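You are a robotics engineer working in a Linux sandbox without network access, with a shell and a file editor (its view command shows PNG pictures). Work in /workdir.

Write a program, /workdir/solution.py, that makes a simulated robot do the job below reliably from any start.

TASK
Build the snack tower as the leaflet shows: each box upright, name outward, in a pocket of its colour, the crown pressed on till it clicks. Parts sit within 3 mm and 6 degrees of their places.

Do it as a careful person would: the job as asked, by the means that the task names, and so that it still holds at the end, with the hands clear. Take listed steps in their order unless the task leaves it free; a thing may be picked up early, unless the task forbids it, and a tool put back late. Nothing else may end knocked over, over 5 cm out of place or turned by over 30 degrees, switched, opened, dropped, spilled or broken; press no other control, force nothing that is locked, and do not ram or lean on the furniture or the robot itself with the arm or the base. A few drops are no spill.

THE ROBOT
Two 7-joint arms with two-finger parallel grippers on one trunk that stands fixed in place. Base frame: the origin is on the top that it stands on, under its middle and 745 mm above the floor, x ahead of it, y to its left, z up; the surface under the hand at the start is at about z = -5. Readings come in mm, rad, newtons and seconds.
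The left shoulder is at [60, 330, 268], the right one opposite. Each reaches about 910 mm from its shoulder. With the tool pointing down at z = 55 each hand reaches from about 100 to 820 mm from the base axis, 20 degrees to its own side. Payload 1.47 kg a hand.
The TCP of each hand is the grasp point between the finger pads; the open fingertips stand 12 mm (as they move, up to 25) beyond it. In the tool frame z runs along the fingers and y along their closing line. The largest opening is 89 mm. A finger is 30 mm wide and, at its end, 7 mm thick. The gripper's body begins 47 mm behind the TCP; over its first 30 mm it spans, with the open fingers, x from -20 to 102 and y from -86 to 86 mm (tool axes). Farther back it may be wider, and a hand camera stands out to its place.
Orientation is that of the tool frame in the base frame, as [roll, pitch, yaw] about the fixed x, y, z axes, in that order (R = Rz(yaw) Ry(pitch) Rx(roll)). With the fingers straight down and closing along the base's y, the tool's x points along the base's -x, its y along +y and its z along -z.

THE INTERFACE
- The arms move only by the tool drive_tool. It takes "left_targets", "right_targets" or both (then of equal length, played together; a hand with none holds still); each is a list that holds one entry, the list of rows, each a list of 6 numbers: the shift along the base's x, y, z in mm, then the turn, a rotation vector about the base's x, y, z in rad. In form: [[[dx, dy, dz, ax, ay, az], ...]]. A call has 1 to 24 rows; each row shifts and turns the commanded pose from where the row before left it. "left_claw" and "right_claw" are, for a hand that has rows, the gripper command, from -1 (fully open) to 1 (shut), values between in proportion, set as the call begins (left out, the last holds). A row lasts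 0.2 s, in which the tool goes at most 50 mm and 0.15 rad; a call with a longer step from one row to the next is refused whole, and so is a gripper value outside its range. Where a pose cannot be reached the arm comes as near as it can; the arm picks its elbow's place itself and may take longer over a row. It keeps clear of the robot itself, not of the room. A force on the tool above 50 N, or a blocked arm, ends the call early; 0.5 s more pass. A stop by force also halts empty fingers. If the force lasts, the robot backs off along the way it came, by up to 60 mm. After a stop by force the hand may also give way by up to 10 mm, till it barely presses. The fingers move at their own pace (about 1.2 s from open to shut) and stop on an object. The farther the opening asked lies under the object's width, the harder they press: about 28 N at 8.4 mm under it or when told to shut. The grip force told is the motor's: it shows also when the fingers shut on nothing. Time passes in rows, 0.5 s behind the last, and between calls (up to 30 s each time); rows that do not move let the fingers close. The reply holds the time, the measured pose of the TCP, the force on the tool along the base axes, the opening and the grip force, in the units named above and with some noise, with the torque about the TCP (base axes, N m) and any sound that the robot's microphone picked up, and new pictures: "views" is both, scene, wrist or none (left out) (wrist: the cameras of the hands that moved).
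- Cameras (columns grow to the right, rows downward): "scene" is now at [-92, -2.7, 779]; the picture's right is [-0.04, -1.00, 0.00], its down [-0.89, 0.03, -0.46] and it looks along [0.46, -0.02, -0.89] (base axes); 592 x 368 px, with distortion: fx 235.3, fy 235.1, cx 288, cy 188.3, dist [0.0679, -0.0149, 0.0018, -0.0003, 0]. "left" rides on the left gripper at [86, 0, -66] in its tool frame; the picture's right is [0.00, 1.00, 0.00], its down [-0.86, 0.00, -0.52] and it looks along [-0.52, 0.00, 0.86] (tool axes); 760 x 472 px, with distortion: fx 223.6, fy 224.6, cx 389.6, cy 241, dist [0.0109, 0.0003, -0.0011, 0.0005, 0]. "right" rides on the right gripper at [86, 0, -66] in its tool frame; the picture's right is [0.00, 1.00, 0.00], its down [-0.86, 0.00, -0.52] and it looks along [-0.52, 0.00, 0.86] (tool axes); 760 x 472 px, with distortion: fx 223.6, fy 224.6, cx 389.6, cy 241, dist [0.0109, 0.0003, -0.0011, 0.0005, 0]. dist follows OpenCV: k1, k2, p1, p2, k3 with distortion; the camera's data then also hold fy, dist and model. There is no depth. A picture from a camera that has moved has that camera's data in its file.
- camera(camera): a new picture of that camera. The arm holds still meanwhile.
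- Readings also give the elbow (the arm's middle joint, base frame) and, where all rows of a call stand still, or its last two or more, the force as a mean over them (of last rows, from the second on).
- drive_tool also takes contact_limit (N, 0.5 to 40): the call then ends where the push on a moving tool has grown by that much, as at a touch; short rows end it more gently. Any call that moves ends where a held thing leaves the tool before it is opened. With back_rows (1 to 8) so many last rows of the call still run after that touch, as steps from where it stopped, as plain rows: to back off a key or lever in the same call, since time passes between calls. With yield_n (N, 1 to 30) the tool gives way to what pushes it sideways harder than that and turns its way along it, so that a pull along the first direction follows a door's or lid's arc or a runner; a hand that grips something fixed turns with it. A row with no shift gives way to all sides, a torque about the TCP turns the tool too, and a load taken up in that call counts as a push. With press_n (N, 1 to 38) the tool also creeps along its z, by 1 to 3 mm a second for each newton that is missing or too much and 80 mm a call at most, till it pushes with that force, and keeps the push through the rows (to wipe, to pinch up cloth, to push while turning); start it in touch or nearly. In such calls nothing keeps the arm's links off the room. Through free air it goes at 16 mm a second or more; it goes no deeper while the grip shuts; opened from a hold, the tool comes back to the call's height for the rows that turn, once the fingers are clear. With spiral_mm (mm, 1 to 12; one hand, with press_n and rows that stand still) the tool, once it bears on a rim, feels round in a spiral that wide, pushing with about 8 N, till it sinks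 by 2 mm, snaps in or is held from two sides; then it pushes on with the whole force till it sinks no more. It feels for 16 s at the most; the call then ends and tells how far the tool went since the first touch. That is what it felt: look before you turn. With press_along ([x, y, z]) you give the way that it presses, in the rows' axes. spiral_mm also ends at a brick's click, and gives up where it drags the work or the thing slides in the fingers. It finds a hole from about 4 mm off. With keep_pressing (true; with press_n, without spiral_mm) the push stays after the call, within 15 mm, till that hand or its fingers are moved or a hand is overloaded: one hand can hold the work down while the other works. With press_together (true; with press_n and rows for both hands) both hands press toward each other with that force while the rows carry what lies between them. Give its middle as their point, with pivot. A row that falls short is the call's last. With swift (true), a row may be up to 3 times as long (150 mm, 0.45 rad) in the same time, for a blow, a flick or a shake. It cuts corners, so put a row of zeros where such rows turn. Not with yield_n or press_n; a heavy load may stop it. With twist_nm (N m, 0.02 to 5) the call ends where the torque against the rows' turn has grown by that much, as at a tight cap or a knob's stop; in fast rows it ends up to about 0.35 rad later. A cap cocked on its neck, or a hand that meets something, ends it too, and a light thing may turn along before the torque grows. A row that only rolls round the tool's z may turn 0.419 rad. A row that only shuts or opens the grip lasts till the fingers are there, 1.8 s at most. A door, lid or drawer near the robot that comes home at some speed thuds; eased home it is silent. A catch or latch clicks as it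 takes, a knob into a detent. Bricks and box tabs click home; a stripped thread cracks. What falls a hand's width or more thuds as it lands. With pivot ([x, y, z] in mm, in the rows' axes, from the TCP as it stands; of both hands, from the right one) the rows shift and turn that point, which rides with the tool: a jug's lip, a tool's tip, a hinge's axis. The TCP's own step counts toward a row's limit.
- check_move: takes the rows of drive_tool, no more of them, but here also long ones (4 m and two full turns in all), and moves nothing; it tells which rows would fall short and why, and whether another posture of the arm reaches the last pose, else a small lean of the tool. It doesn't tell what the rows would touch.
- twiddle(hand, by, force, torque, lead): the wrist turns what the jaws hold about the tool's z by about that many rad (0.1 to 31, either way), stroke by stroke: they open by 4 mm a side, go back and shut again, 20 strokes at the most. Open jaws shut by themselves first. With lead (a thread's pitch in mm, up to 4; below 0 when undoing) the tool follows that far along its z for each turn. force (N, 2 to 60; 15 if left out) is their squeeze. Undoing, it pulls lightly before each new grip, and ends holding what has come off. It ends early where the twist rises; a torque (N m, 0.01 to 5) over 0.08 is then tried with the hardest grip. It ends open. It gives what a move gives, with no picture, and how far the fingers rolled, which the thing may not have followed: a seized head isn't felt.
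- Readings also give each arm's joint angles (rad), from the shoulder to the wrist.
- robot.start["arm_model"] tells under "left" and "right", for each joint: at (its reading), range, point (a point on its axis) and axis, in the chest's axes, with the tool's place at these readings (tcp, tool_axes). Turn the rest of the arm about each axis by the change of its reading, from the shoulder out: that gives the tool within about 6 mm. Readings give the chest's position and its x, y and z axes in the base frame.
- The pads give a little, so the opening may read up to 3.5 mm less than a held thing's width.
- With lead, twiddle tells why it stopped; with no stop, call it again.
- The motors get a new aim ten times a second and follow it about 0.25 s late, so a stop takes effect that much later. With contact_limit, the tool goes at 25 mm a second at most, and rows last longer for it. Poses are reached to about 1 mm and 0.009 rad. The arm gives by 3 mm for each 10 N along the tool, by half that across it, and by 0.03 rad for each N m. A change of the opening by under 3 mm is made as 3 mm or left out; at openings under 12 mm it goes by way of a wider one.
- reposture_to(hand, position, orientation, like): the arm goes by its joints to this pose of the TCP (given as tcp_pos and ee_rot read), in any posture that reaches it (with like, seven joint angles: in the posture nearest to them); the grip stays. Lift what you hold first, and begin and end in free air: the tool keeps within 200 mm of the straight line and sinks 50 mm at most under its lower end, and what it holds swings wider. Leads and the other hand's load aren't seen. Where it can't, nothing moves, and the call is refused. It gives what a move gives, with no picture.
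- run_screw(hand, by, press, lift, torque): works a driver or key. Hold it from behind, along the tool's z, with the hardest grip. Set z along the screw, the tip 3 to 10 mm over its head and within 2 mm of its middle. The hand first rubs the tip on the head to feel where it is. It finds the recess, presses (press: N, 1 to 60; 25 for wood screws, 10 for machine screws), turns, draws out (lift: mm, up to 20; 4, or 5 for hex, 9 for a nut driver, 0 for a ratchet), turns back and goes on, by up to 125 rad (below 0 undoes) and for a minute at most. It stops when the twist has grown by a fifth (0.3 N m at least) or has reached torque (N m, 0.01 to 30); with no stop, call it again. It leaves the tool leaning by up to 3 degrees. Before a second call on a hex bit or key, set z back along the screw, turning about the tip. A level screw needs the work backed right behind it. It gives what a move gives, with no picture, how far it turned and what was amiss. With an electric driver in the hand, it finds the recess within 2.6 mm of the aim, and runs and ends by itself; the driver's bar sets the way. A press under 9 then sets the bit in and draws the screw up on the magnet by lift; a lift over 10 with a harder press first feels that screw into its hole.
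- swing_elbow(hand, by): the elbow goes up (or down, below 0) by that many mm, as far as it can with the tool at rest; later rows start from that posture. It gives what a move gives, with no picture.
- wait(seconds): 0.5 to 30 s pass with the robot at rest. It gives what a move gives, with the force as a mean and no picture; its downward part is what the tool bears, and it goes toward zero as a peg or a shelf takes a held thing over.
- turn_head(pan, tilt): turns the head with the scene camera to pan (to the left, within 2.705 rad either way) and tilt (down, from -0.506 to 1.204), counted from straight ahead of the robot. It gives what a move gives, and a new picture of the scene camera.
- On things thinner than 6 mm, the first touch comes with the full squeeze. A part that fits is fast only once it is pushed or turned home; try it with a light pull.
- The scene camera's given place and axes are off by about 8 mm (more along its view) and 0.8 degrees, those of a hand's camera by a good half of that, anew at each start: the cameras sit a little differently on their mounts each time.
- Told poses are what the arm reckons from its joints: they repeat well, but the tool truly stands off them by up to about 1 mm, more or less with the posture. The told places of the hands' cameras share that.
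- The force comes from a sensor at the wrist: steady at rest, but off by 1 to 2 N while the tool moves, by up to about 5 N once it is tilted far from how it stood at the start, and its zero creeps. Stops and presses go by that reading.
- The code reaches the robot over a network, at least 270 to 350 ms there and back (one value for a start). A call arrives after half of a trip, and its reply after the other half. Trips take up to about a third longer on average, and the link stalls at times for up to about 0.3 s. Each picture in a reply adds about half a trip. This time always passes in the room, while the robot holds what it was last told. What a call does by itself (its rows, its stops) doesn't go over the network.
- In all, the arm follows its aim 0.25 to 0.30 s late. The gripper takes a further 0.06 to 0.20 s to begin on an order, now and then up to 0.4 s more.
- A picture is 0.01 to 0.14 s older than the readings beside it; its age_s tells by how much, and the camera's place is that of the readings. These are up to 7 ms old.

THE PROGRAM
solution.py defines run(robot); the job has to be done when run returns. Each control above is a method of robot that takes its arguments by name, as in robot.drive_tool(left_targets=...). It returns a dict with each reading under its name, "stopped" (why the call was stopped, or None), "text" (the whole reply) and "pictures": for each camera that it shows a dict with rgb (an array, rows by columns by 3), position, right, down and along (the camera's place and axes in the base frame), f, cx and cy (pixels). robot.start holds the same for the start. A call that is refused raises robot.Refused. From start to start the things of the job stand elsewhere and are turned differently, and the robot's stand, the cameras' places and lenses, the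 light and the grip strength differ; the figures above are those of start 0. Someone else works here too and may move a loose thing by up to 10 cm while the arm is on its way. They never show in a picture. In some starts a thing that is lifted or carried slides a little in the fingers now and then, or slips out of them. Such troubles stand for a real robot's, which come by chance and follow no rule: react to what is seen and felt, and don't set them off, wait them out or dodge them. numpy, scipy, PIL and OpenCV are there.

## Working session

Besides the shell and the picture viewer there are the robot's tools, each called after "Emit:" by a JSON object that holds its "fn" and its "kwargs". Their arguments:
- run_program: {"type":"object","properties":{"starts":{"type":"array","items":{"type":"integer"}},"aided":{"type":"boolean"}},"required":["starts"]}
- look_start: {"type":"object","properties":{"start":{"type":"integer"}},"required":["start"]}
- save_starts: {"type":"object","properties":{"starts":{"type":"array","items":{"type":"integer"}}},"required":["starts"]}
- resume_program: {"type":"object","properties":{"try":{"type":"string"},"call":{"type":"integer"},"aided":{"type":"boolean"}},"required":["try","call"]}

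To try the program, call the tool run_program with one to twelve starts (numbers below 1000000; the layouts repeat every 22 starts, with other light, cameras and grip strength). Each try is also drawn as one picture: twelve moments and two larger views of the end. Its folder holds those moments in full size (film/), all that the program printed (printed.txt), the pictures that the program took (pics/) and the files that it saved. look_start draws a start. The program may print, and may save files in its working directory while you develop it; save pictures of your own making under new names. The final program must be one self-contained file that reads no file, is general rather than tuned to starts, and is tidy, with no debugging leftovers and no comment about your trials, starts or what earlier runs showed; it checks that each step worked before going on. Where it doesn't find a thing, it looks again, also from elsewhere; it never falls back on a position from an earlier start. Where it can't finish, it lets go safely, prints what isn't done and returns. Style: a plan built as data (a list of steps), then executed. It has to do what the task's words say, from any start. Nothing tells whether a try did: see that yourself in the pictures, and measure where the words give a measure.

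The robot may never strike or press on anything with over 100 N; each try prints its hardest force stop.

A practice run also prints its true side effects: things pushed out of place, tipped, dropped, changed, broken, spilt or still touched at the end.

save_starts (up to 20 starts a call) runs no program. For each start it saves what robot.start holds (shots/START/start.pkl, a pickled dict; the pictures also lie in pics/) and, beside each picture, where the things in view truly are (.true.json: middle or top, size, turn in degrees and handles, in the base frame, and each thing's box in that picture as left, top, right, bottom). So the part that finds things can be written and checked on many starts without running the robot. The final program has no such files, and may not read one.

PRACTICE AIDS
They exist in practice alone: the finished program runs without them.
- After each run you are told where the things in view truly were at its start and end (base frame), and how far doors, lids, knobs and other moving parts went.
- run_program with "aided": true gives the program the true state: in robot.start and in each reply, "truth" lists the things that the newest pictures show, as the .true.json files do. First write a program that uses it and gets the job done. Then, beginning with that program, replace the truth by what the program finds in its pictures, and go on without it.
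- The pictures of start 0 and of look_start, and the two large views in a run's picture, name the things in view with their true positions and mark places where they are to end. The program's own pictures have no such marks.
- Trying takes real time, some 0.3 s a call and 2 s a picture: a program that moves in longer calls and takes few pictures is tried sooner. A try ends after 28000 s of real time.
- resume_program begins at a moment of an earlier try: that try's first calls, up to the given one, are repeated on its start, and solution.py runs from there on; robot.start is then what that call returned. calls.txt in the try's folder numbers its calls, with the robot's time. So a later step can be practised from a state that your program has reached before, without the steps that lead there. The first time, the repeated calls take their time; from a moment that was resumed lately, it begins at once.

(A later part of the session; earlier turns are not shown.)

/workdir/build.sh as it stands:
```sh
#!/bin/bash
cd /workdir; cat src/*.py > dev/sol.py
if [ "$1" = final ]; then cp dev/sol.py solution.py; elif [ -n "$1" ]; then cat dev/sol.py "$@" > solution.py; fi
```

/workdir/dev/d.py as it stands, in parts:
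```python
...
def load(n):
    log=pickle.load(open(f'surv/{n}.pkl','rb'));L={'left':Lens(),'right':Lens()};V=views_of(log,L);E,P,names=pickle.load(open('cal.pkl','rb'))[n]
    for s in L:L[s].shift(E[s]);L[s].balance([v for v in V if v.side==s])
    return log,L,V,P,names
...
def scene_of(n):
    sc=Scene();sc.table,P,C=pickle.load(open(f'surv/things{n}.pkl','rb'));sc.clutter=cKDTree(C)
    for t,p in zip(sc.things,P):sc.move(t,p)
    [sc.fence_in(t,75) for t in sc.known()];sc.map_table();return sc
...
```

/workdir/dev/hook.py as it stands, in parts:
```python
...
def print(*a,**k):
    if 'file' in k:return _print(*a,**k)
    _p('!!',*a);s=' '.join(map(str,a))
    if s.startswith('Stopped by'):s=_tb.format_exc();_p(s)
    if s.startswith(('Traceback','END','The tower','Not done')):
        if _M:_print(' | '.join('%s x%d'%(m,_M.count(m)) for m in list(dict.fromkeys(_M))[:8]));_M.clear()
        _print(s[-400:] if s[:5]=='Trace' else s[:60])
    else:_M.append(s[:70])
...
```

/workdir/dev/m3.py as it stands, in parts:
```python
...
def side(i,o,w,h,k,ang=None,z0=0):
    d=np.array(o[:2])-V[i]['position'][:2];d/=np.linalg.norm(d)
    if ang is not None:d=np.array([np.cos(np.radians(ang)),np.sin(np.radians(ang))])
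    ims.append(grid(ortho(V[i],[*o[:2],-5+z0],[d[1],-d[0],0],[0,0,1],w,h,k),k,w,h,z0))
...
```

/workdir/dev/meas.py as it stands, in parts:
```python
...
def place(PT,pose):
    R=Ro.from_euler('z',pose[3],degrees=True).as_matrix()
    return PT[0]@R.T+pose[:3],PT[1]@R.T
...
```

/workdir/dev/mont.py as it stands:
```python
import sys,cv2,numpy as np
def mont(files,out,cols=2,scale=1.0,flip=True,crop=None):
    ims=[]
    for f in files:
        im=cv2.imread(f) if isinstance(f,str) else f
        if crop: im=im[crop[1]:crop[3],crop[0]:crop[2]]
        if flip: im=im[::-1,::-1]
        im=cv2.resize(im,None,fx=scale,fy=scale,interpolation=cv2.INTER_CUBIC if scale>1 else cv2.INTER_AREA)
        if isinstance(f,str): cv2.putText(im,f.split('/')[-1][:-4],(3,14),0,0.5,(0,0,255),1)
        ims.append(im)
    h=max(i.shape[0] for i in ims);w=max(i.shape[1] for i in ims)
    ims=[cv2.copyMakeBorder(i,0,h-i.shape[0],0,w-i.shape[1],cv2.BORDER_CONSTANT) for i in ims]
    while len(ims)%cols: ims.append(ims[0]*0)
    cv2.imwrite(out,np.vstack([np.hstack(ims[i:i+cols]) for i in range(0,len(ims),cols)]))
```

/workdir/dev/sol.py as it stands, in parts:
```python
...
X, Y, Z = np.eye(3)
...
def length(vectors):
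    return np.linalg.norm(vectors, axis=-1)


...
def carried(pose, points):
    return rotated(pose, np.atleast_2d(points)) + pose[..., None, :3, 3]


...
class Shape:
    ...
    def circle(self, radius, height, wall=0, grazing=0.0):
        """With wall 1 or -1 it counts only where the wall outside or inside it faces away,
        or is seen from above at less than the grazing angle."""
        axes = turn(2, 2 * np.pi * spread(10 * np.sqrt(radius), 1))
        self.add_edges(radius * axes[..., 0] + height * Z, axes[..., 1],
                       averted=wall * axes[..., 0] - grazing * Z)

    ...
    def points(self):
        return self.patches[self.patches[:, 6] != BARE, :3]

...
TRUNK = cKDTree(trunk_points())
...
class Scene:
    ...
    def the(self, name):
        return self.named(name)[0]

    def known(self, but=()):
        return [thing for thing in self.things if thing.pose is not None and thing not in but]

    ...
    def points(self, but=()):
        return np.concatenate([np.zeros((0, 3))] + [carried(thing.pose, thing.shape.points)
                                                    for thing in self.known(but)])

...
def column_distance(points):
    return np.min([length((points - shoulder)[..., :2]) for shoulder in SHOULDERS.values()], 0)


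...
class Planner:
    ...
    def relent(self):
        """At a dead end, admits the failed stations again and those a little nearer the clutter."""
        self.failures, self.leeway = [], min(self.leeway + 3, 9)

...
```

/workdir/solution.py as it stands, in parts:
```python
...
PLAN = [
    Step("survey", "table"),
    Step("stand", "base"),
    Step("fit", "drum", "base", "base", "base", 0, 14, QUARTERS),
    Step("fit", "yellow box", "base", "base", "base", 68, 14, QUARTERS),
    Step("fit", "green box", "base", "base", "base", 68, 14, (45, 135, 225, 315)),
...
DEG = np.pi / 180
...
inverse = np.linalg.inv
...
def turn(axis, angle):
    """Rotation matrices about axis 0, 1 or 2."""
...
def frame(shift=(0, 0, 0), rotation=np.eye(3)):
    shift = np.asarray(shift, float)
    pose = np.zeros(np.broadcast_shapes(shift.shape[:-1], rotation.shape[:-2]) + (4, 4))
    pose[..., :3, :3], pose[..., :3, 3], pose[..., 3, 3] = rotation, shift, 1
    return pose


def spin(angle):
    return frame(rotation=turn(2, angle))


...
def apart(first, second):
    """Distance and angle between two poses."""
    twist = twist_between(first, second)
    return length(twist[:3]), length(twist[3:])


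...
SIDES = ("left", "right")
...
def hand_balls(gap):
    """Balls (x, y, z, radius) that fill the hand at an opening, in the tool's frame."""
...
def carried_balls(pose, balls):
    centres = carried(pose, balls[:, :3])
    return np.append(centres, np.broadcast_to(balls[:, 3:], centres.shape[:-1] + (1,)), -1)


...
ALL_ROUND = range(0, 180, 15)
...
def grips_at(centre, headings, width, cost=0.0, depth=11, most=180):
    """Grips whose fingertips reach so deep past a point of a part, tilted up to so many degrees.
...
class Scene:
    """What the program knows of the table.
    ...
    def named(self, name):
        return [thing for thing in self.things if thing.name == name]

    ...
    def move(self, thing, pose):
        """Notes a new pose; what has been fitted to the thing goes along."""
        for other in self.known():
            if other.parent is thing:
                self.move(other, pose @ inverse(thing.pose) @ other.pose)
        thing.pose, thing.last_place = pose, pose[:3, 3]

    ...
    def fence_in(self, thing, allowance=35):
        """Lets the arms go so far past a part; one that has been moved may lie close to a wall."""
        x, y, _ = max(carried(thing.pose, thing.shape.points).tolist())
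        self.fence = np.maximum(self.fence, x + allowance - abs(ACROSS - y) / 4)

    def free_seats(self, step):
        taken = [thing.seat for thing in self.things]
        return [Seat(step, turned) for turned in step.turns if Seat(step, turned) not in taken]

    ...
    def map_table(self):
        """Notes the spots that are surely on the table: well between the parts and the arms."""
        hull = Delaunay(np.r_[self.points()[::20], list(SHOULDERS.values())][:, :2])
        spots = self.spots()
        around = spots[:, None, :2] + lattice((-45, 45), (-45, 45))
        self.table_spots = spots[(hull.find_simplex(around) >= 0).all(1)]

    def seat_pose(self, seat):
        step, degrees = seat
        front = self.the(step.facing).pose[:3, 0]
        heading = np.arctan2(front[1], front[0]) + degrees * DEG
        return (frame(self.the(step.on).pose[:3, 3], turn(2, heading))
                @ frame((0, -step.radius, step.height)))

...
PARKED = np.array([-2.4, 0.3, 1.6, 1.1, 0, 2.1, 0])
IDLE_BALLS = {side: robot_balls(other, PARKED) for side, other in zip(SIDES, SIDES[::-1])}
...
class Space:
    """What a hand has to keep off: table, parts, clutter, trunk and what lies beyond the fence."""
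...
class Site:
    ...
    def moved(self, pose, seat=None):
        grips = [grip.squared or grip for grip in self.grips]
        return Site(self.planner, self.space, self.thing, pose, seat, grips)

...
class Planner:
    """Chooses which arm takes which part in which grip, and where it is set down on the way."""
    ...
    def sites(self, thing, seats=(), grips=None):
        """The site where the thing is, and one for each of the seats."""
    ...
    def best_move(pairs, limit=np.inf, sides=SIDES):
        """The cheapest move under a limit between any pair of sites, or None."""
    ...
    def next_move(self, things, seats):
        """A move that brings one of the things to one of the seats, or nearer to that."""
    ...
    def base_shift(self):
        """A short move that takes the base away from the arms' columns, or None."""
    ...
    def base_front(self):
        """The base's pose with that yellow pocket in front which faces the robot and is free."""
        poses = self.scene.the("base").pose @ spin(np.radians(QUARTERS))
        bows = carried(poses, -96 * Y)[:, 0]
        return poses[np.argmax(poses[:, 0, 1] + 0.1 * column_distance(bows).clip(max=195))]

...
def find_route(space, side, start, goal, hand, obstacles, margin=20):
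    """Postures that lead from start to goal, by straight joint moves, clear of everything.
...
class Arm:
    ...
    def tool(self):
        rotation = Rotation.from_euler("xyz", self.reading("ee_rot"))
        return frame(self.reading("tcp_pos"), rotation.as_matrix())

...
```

```bash
cd /workdir/dev; cat > t93.py <<'E'
from d import *
k=.7;im=np.full((int(1000*k),int(1700*k),3),255,np.uint8);px=lambda P:np.c_[(800-P[:,1])*k,(850-P[:,0])*k].astype(int)
for p in px(TRUNK.data[::5]):cv2.circle(im,tuple(map(int,p)),0,(0,0,0),-1)
D={}
for n in range(22):
    sc=scene_of(n);b=sc.the('base').pose[:3,3];o=[]
    P=np.array([t.pose[:3,3] for t in sc.known()])
    for t in sc.known():
        if t.name=='topper':continue
        pts=carried(t.pose,t.shape.points)[:,:2];but=[t,sc.the('topper')]
        d=[cKDTree(X[:,:2]).query(pts)[0].min() for X in (sc.points(but),TRUNK.data[TRUNK.data[:,2]<80],sc.clutter.data)]
        D.setdefault(t.name,[]).append(d+[length(t.pose[:3,3]-b),column_distance(t.pose[:3,3])])
        c={'base':(0,140,255),'tier':(100,100,100),'drum':(150,150,255),'crown':(120,0,255),'holder':(0,60,120)}.get(t.name,(160,0,120) if 'hoop' in t.name else (0,160,0))
        cv2.circle(im,tuple(map(int,px(t.pose[None,:3,3])[0])),3 if 'box' in t.name else 6,c,-1)
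    print(n,b[:2].round(),P.min(0)[:2].round(),P.max(0)[:2].round())
for nm,d in D.items():
    d=np.array(d);print(nm,'min',d.min(0).round(),'p10',np.percentile(d,10,0).round(),'med',np.median(d,0).round(),'max',d.max(0).round())
cv2.imwrite('/tmp/b.png',im)
E
OMP_NUM_THREADS=1 python t93.py; cat /tmp/fin049.txt | tail -3
```

```text
0 [294.   7.] [  70. -284.] [584. 402.]
1 [ 321. -371.] [ 151. -722.] [551.  43.]
2 [ 391. -300.] [ 123. -717.] [577.  51.]
3 [ 273. -115.] [ 178. -469.] [493. 264.]
4 [ 304. -350.] [  34. -677.] [541. -18.]
5 [ 326. -404.] [ 112. -757.] [544. -44.]
6 [ 326. -225.] [ 109. -571.] [614. 122.]
7 [ 224. -393.] [  40. -717.] [505. -58.]
8 [ 273. -228.] [  35. -590.] [495. 186.]
9 [ 267. -333.] [  50. -681.] [486.  31.]
10 [ 232. -294.] [   9. -707.] [439.  64.]
11 [334.  -9.] [  64. -295.] [536. 445.]
12 [ 295. -307.] [  94. -674.] [528. 102.]
13 [343. -83.] [  97. -445.] [553. 271.]
14 [ 298. -274.] [  -1. -636.] [462. 123.]
15 [329. -87.] [  76. -459.] [586. 289.]
16 [ 298. -111.] [  77. -462.] [607. 248.]
17 [ 318. -303.] [  68. -654.] [606.  75.]
18 [ 242. -159.] [  96. -510.] [493. 210.]
19 [336.  -1.] [  85. -392.] [565. 367.]
20 [285.  70.] [ -12. -254.] [544. 429.]
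21 [331. -25.] [  56. -337.] [540. 352.]
base min [ 20.  14. 125.   0. 175.] p10 [ 26.  49. 137.   0. 210.] med [ 35. 120. 157.   0. 281.] max [ 68. 206. 220.   0. 429.]
tier min [ 27. 199.  31. 183. 326.] p10 [ 28. 241.  34. 232. 368.] med [ 36. 324.  46. 257. 451.] max [ 61. 405. 181. 290. 532.]
large hoop min [ 27.  15. 152. 206. 165.] p10 [ 30.  29. 167. 209. 188.] med [ 50.  76. 226. 244. 234.] max [118. 253. 420. 333. 403.]
small hoop min [ 27. 229. 107. 349. 363.] p10 [ 29. 294. 123. 369. 428.] med [ 38. 368. 162. 387. 501.] max [121. 484. 264. 432. 613.]
drum min [ 24. 202.  23. 147. 296.] p10 [ 27. 256.  28. 176. 351.] med [ 35. 343.  74. 215. 437.] max [ 68. 422. 240. 451. 526.]
yellow box min [ 20.   6.  22. 135.  81.] p10 [ 24.  50.  40. 161. 200.] med [ 34. 218. 115. 224. 338.] max [ 97. 455. 458. 416. 557.]
green box min [ 20.  32.  23. 136. 113.] p10 [ 25.  53.  47. 159. 173.] med [ 38. 197. 132. 247. 316.] max [122. 472. 379. 456. 562.]
purple box min [ 20.  11.  22. 144.  97.] p10 [ 25.  73.  27. 165. 171.] med [ 36. 194. 128. 268. 329.] max [140. 477. 377. 432. 564.]
crown min [ 29.  21.  36. 151. 106.] p10 [ 32.  45. 126. 192. 133.] med [ 64. 177. 312. 348. 292.] max [109. 399. 526. 448. 484.]
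holder min [ 20. 214.  12. 229. 308.] p10 [ 24. 256.  21. 236. 354.] med [ 34. 331.  64. 294. 441.] max [103. 454. 172. 354. 552.]
247 True large 1.3 z-0.7 tilt0 yaw1 | small 1.2 z0.2 tilt0 yaw0 | crown 0.4 z-0.0 tilt0 yaw-0 | toppe 0.1 z-0.4 tilt3 yaw1
248 True large 0.7 z1.5 tilt0 yaw0 | small 1.0 z0.7 tilt1 yaw0 | crown 0.3 z-0.1 tilt0 yaw0 | toppe 0.2 z-0.5 tilt3 yaw0
249 True large 0.6 z-0.6 tilt0 yaw-0 | small 0.3 z0.6 tilt0 yaw1 | crown 0.2 z0.0 tilt0 yaw0 | toppe 0.1 z-1.4 tilt2 yaw-0
```

View /tmp/b.png

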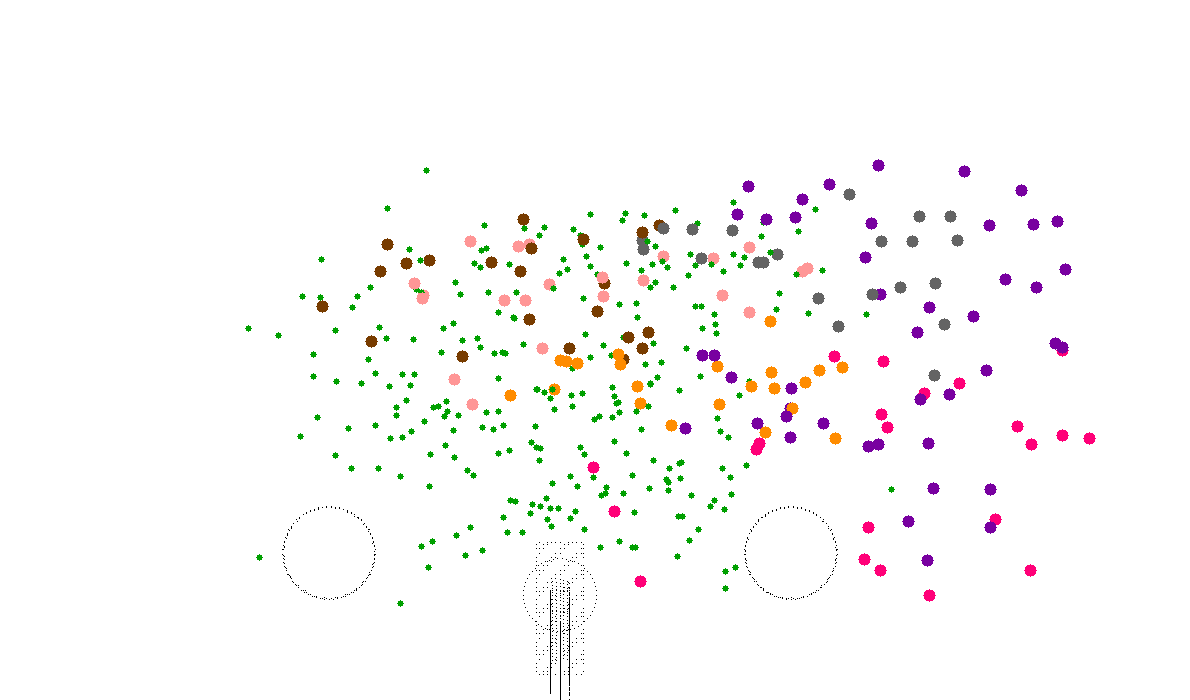

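```bash
cd /workdir/dev; cat > mc3.py <<'E'
# synthetic layouts: a recorded one, shifted and turned as a whole, each part turned anew
from d import *
def synth(seed):
    rng=np.random.default_rng(seed);n=seed%22;table,P,C=pickle.load(open(f'surv/things{n}.pkl','rb'));sc=Scene();sc.table=table
    low=cKDTree(TRUNK.data[TRUNK.data[:,2]<80][:,:2]);tries=0
    while True:
        T=frame((rng.uniform(220,390),rng.uniform(-410,90),0),turn(2,rng.uniform(-12,12)*DEG))@frame(-P[0][:3,3]*(1,1,0))
        Q=[T@p@spin(rng.uniform(0,7)) for p in P];pts=[carried(q,t.shape.points) for q,t in zip(Q,sc.things)]
        d=np.array([low.query(p[::3,:2])[0].min() for p in pts])
        if d.min()<6 or min(TRUNK.query(p[::3])[0].min() for p in pts)<4:continue
        if np.percentile(low.query(carried(T,C[::5])[:,:2])[0],0.2)<8:continue
        if max(column_distance(q[:3,3]) for q in Q)>640:continue
        tries+=1
        if d.min()<50:break
    sc.clutter=cKDTree(carried(T,C))
    for t,q in zip(sc.things,Q):sc.move(t,q)
    [sc.fence_in(t,75) for t in sc.known()];sc.map_table();return sc,tries
def desc(m):
    ln=lambda s:round(np.degrees(np.arccos(-s.tool[2,2].clip(-1,1))))
    return '%s %s%s c%.0f w%d lean %d/%d'%(m.source.thing.name[:7],m.side[0],'' if m.goal.seat else ' RELAY',m.cost,m.grip.width,ln(m.pick),ln(m.place))
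def play(sc,stop=False):
    pl=Planner(sc);o=[];b=sc.the('base');q=dict.fromkeys(SIDES,PARKED)
    m=pl.base_shift()
    if m:o.append('shift %d'%apart(b.pose,m.goal.pose)[0]);sc.move(b,m.goal.pose)
    sc.move(b,pl.base_front());o.append('basecol %d'%column_distance(b.pose[:3,3]))
    for st in PLAN:
        if st.action=='centre':
            t=sc.the(st.part);so,_=pl.sites(t,grips=t.kind.handles)
            if not pl.best_move([(so,so.moved(t.pose,t.seat))]):o.append('NOCENTRE '+st.part)
        if st.action=='press':
            t=sc.the(st.part);so,_=pl.sites(t,grips=grips_at(t.shape.points[:,2].max()*Z,ALL_ROUND,0,depth=-4,most=0))
            if not pl.best_move([(so,so)]):o.append('NOPRESS')
        if st.action!='fit':continue
        dead=0
        for it in range(25):
            th=[t for t in sc.named(st.part) if t.parent is None]
            if not th:break
            seats=sc.free_seats(st);m=pl.next_move(th,seats)
            if m is None and dead<3:dead+=1;pl.relent();o.append('relent');continue
            if m is None or it>20:
                if stop:return pl,st,th
                t=th[0];o.append('FAIL %s %s col%d'%(st.part,t.pose[:2,3].round(),column_distance(t.pose[:3,3])));sc.move(t,sc.seat_pose(seats[0]));t.parent=sc.the(st.on);t.seat=seats[0];continue
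            t=m.source.thing;hand=hand_balls(round(m.pick.opening))
            if find_route(Space(sc),m.side,q[m.side],m.pick.joints,hand,IDLE_BALLS[m.side]) is None:pl.failures.append((m.side,m.pick.tool));o.append('noroute1');continue
            q=dict.fromkeys(SIDES,PARKED);q[m.side]=m.pick.joints
            if m.grip.width and find_route(Space(sc,[t]),m.side,m.pick.joints,m.place.joints,np.r_[hand,carried_balls(inverse(m.grip.tool),t.shape.beads)],IDLE_BALLS[m.side]) is None:pl.failures.append((m.side,m.place.tool));o.append('noroute2');continue
            q[m.side]=m.place.joints
            if m.cost>30 or not m.goal.seat:o.append(desc(m))
            sc.move(t,m.goal.pose)
            if m.goal.seat:sc.move(t,sc.seat_pose(m.goal.seat));t.parent=sc.the(st.on);t.seat=m.goal.seat
        pl.leeway=0
    return o
if __name__=='__main__':
    for seed in (range(*map(int,sys.argv[1].split(':'))) if ':' in sys.argv[1] else map(int,sys.argv[1:])):
        t0=time.time();sc,tries=synth(seed);o=play(sc);print(seed,tries,'%ds'%(time.time()-t0),' | '.join(o),flush=True)
E
export OMP_NUM_THREADS=1; nohup python mc3.py 0:200:2 > /tmp/mc3a.txt 2>&1 &
cd /workdir/dev; OMP_NUM_THREADS=1 nohup python mc3.py 1:200:2 > /tmp/mc3b.txt 2>&1 &
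sleep 240; cat /tmp/mc3a.txt /tmp/mc3b.txt; cd /workdir; ./build.sh final; awk 'length>100' solution.py; diff solution.py dev/final_v3.py; tail -2 /tmp/fin049.txt
```

```text
0 3 42s basecol 281 | green b l RELAY c2 w42 lean 15/15 | NOCENTRE large hoop
2 1 36s basecol 250 | green b r RELAY c3 w42 lean 0/0
4 4 19s basecol 423 | large h l RELAY c9 w4 lean 0/0
6 1 51s basecol 267 | large h r RELAY c16 w4 lean 0/0 | purple  r RELAY c1 w18 lean 0/0 | purple  l RELAY c3 w18 lean 0/0
8 1 13s basecol 327 | green b l RELAY c39 w18 lean 45/45
10 1 12s basecol 323
12 1 15s basecol 380
14 2 29s basecol 377 | green b l RELAY c2 w42 lean 0/0 | relent | relent | relent | FAIL crown [  54. -344.] col15
1 1 19s basecol 362
3 1 24s shift 43 | basecol 222
5 1 16s basecol 439
7 2 15s basecol 434
9 1 38s basecol 314 | large h r RELAY c12 w4 lean 0/0 | purple  r RELAY c3 w18 lean 0/0 | NOCENTRE large hoop
11 1 39s basecol 395 | purple  r RELAY c3 w18 lean 0/0
13 2 13s basecol 382 | large h l RELAY c8 w52 lean 30/30
15 1 8s basecol 443
17 1 18s basecol 392 | green b l RELAY c19 w42 lean 30/30
19 1 17s basecol 361
21 1 11s basecol 303 | NOCENTRE large hoop
23 1 10s basecol 407 | large h l RELAY c6 w52 lean 15/15
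1581c1581
<     """What a hand has to keep off: table, parts, clutter, trunk and what lies beyond the fence.
---
>     """What a hand has to keep off: table, parts, clutter, trunk and what lies beyond the fence."""
1583,1587c1583,1584
<     leeway: by how much the clutter is taken to be smaller than it is on the map.
<     """
< 
<     def __init__(self, scene, but=(), leeway=0):
<         self.table, self.fence, self.leeway = scene.table, scene.fence, leeway
---
>     def __init__(self, scene, but=()):
>         self.table, self.fence = scene.table, scene.fence
1606d1602
<         clutter += self.leeway
1710,1714c1706
<         self.scene, self.failures, self.leeway = scene, [], 0
< 
<     def relent(self):
<         """At a dead end, admits the failed stations again and those a little nearer the clutter."""
<         self.failures, self.leeway = [], min(self.leeway + 3, 9)
---
>         self.scene, self.failures = scene, []
1722c1714
<         space = Space(self.scene, [thing], self.leeway)
---
>         space = Space(self.scene, [thing])
2188c2180
<             self.planner.relent()
---
>             self.planner.failures.clear()
2471d2462
<                 self.planner.leeway = 0
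250 True large 0.7 z-0.0 tilt0 yaw2 | small 0.1 z0.6 tilt0 yaw1 | crown 0.4 z-0.1 tilt0 yaw-0 | toppe 0.2 z-0.2 tilt3 yaw1
251 True large 0.9 z0.2 tilt0 yaw0 | small 1.2 z0.9 tilt1 yaw0 | crown 0.3 z0.0 tilt0 yaw0 | toppe 0.2 z-0.8 tilt3 yaw-0
```

```bash
cd /workdir/dev; pkill -f mc3.py; cp ../solution.py final_v4.py
sed -i "s/if d.min()<6 or min/if d.min()<6 or min(min(column_distance(q[:3,3]),length(q[:2,3])+14) for q in Q)<70 or min/; s/o.append('NOCENTRE '+st.part)/o.append('NOCENTRE '+st.part+(' late' if sc.the('topper').seat else ' EARLY'))/" mc3.py
export OMP_NUM_THREADS=1; (nohup python mc3.py 0:400:2 > /tmp/mc3a.txt 2>&1 &); (nohup python mc3.py 1:400:2 > /tmp/mc3b.txt 2>&1 &); cat ../src/05_plan.py
```

```text
# ---------------------------------------------------------------- the job

# A seat lies at a radius and height from the part named by "on", at each of the turns (degrees)
# from the front of the part named by "facing"; the part "sighted_by" shows where that is.
Step = namedtuple("Step", "action part on facing sighted_by radius height turns",
                  defaults=(None,) * 6)
Seat = namedtuple("Seat", "step turned")
QUARTERS = (0, 90, 180, 270)
PLAN = [
    Step("survey", "table"),
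    Step("stand", "base"),
    Step("fit", "drum", "base", "base", "base", 0, 14, QUARTERS),
    Step("fit", "yellow box", "base", "base", "base", 68, 14, QUARTERS),
    Step("fit", "green box", "base", "base", "base", 68, 14, (45, 135, 225, 315)),
    Step("inspect", "base"),
    Step("fit", "large hoop", "base", "base", "base", 0, 30, (0,)),
    Step("centre", "large hoop"),
    Step("fit", "tier", "drum", "base", "base", 0, 79, QUARTERS),
    Step("fit", "purple box", "tier", "tier", "tier", 37, 5.7, QUARTERS),
    Step("inspect", "tier"),
    Step("fit", "small hoop", "tier", "base", "tier", 0, 19.5, (0,)),
    Step("centre", "small hoop"),
    Step("fit", "crown", "tier", "base", "tier", 0, 72, QUARTERS),
    Step("press", "crown"),
    Step("fit", "topper", "crown", "base", "crown", 0, 14, (0,)),
    Step("centre", "large hoop"),
    Step("centre", "topper"),
    Step("inspect", "crown"),
]
```

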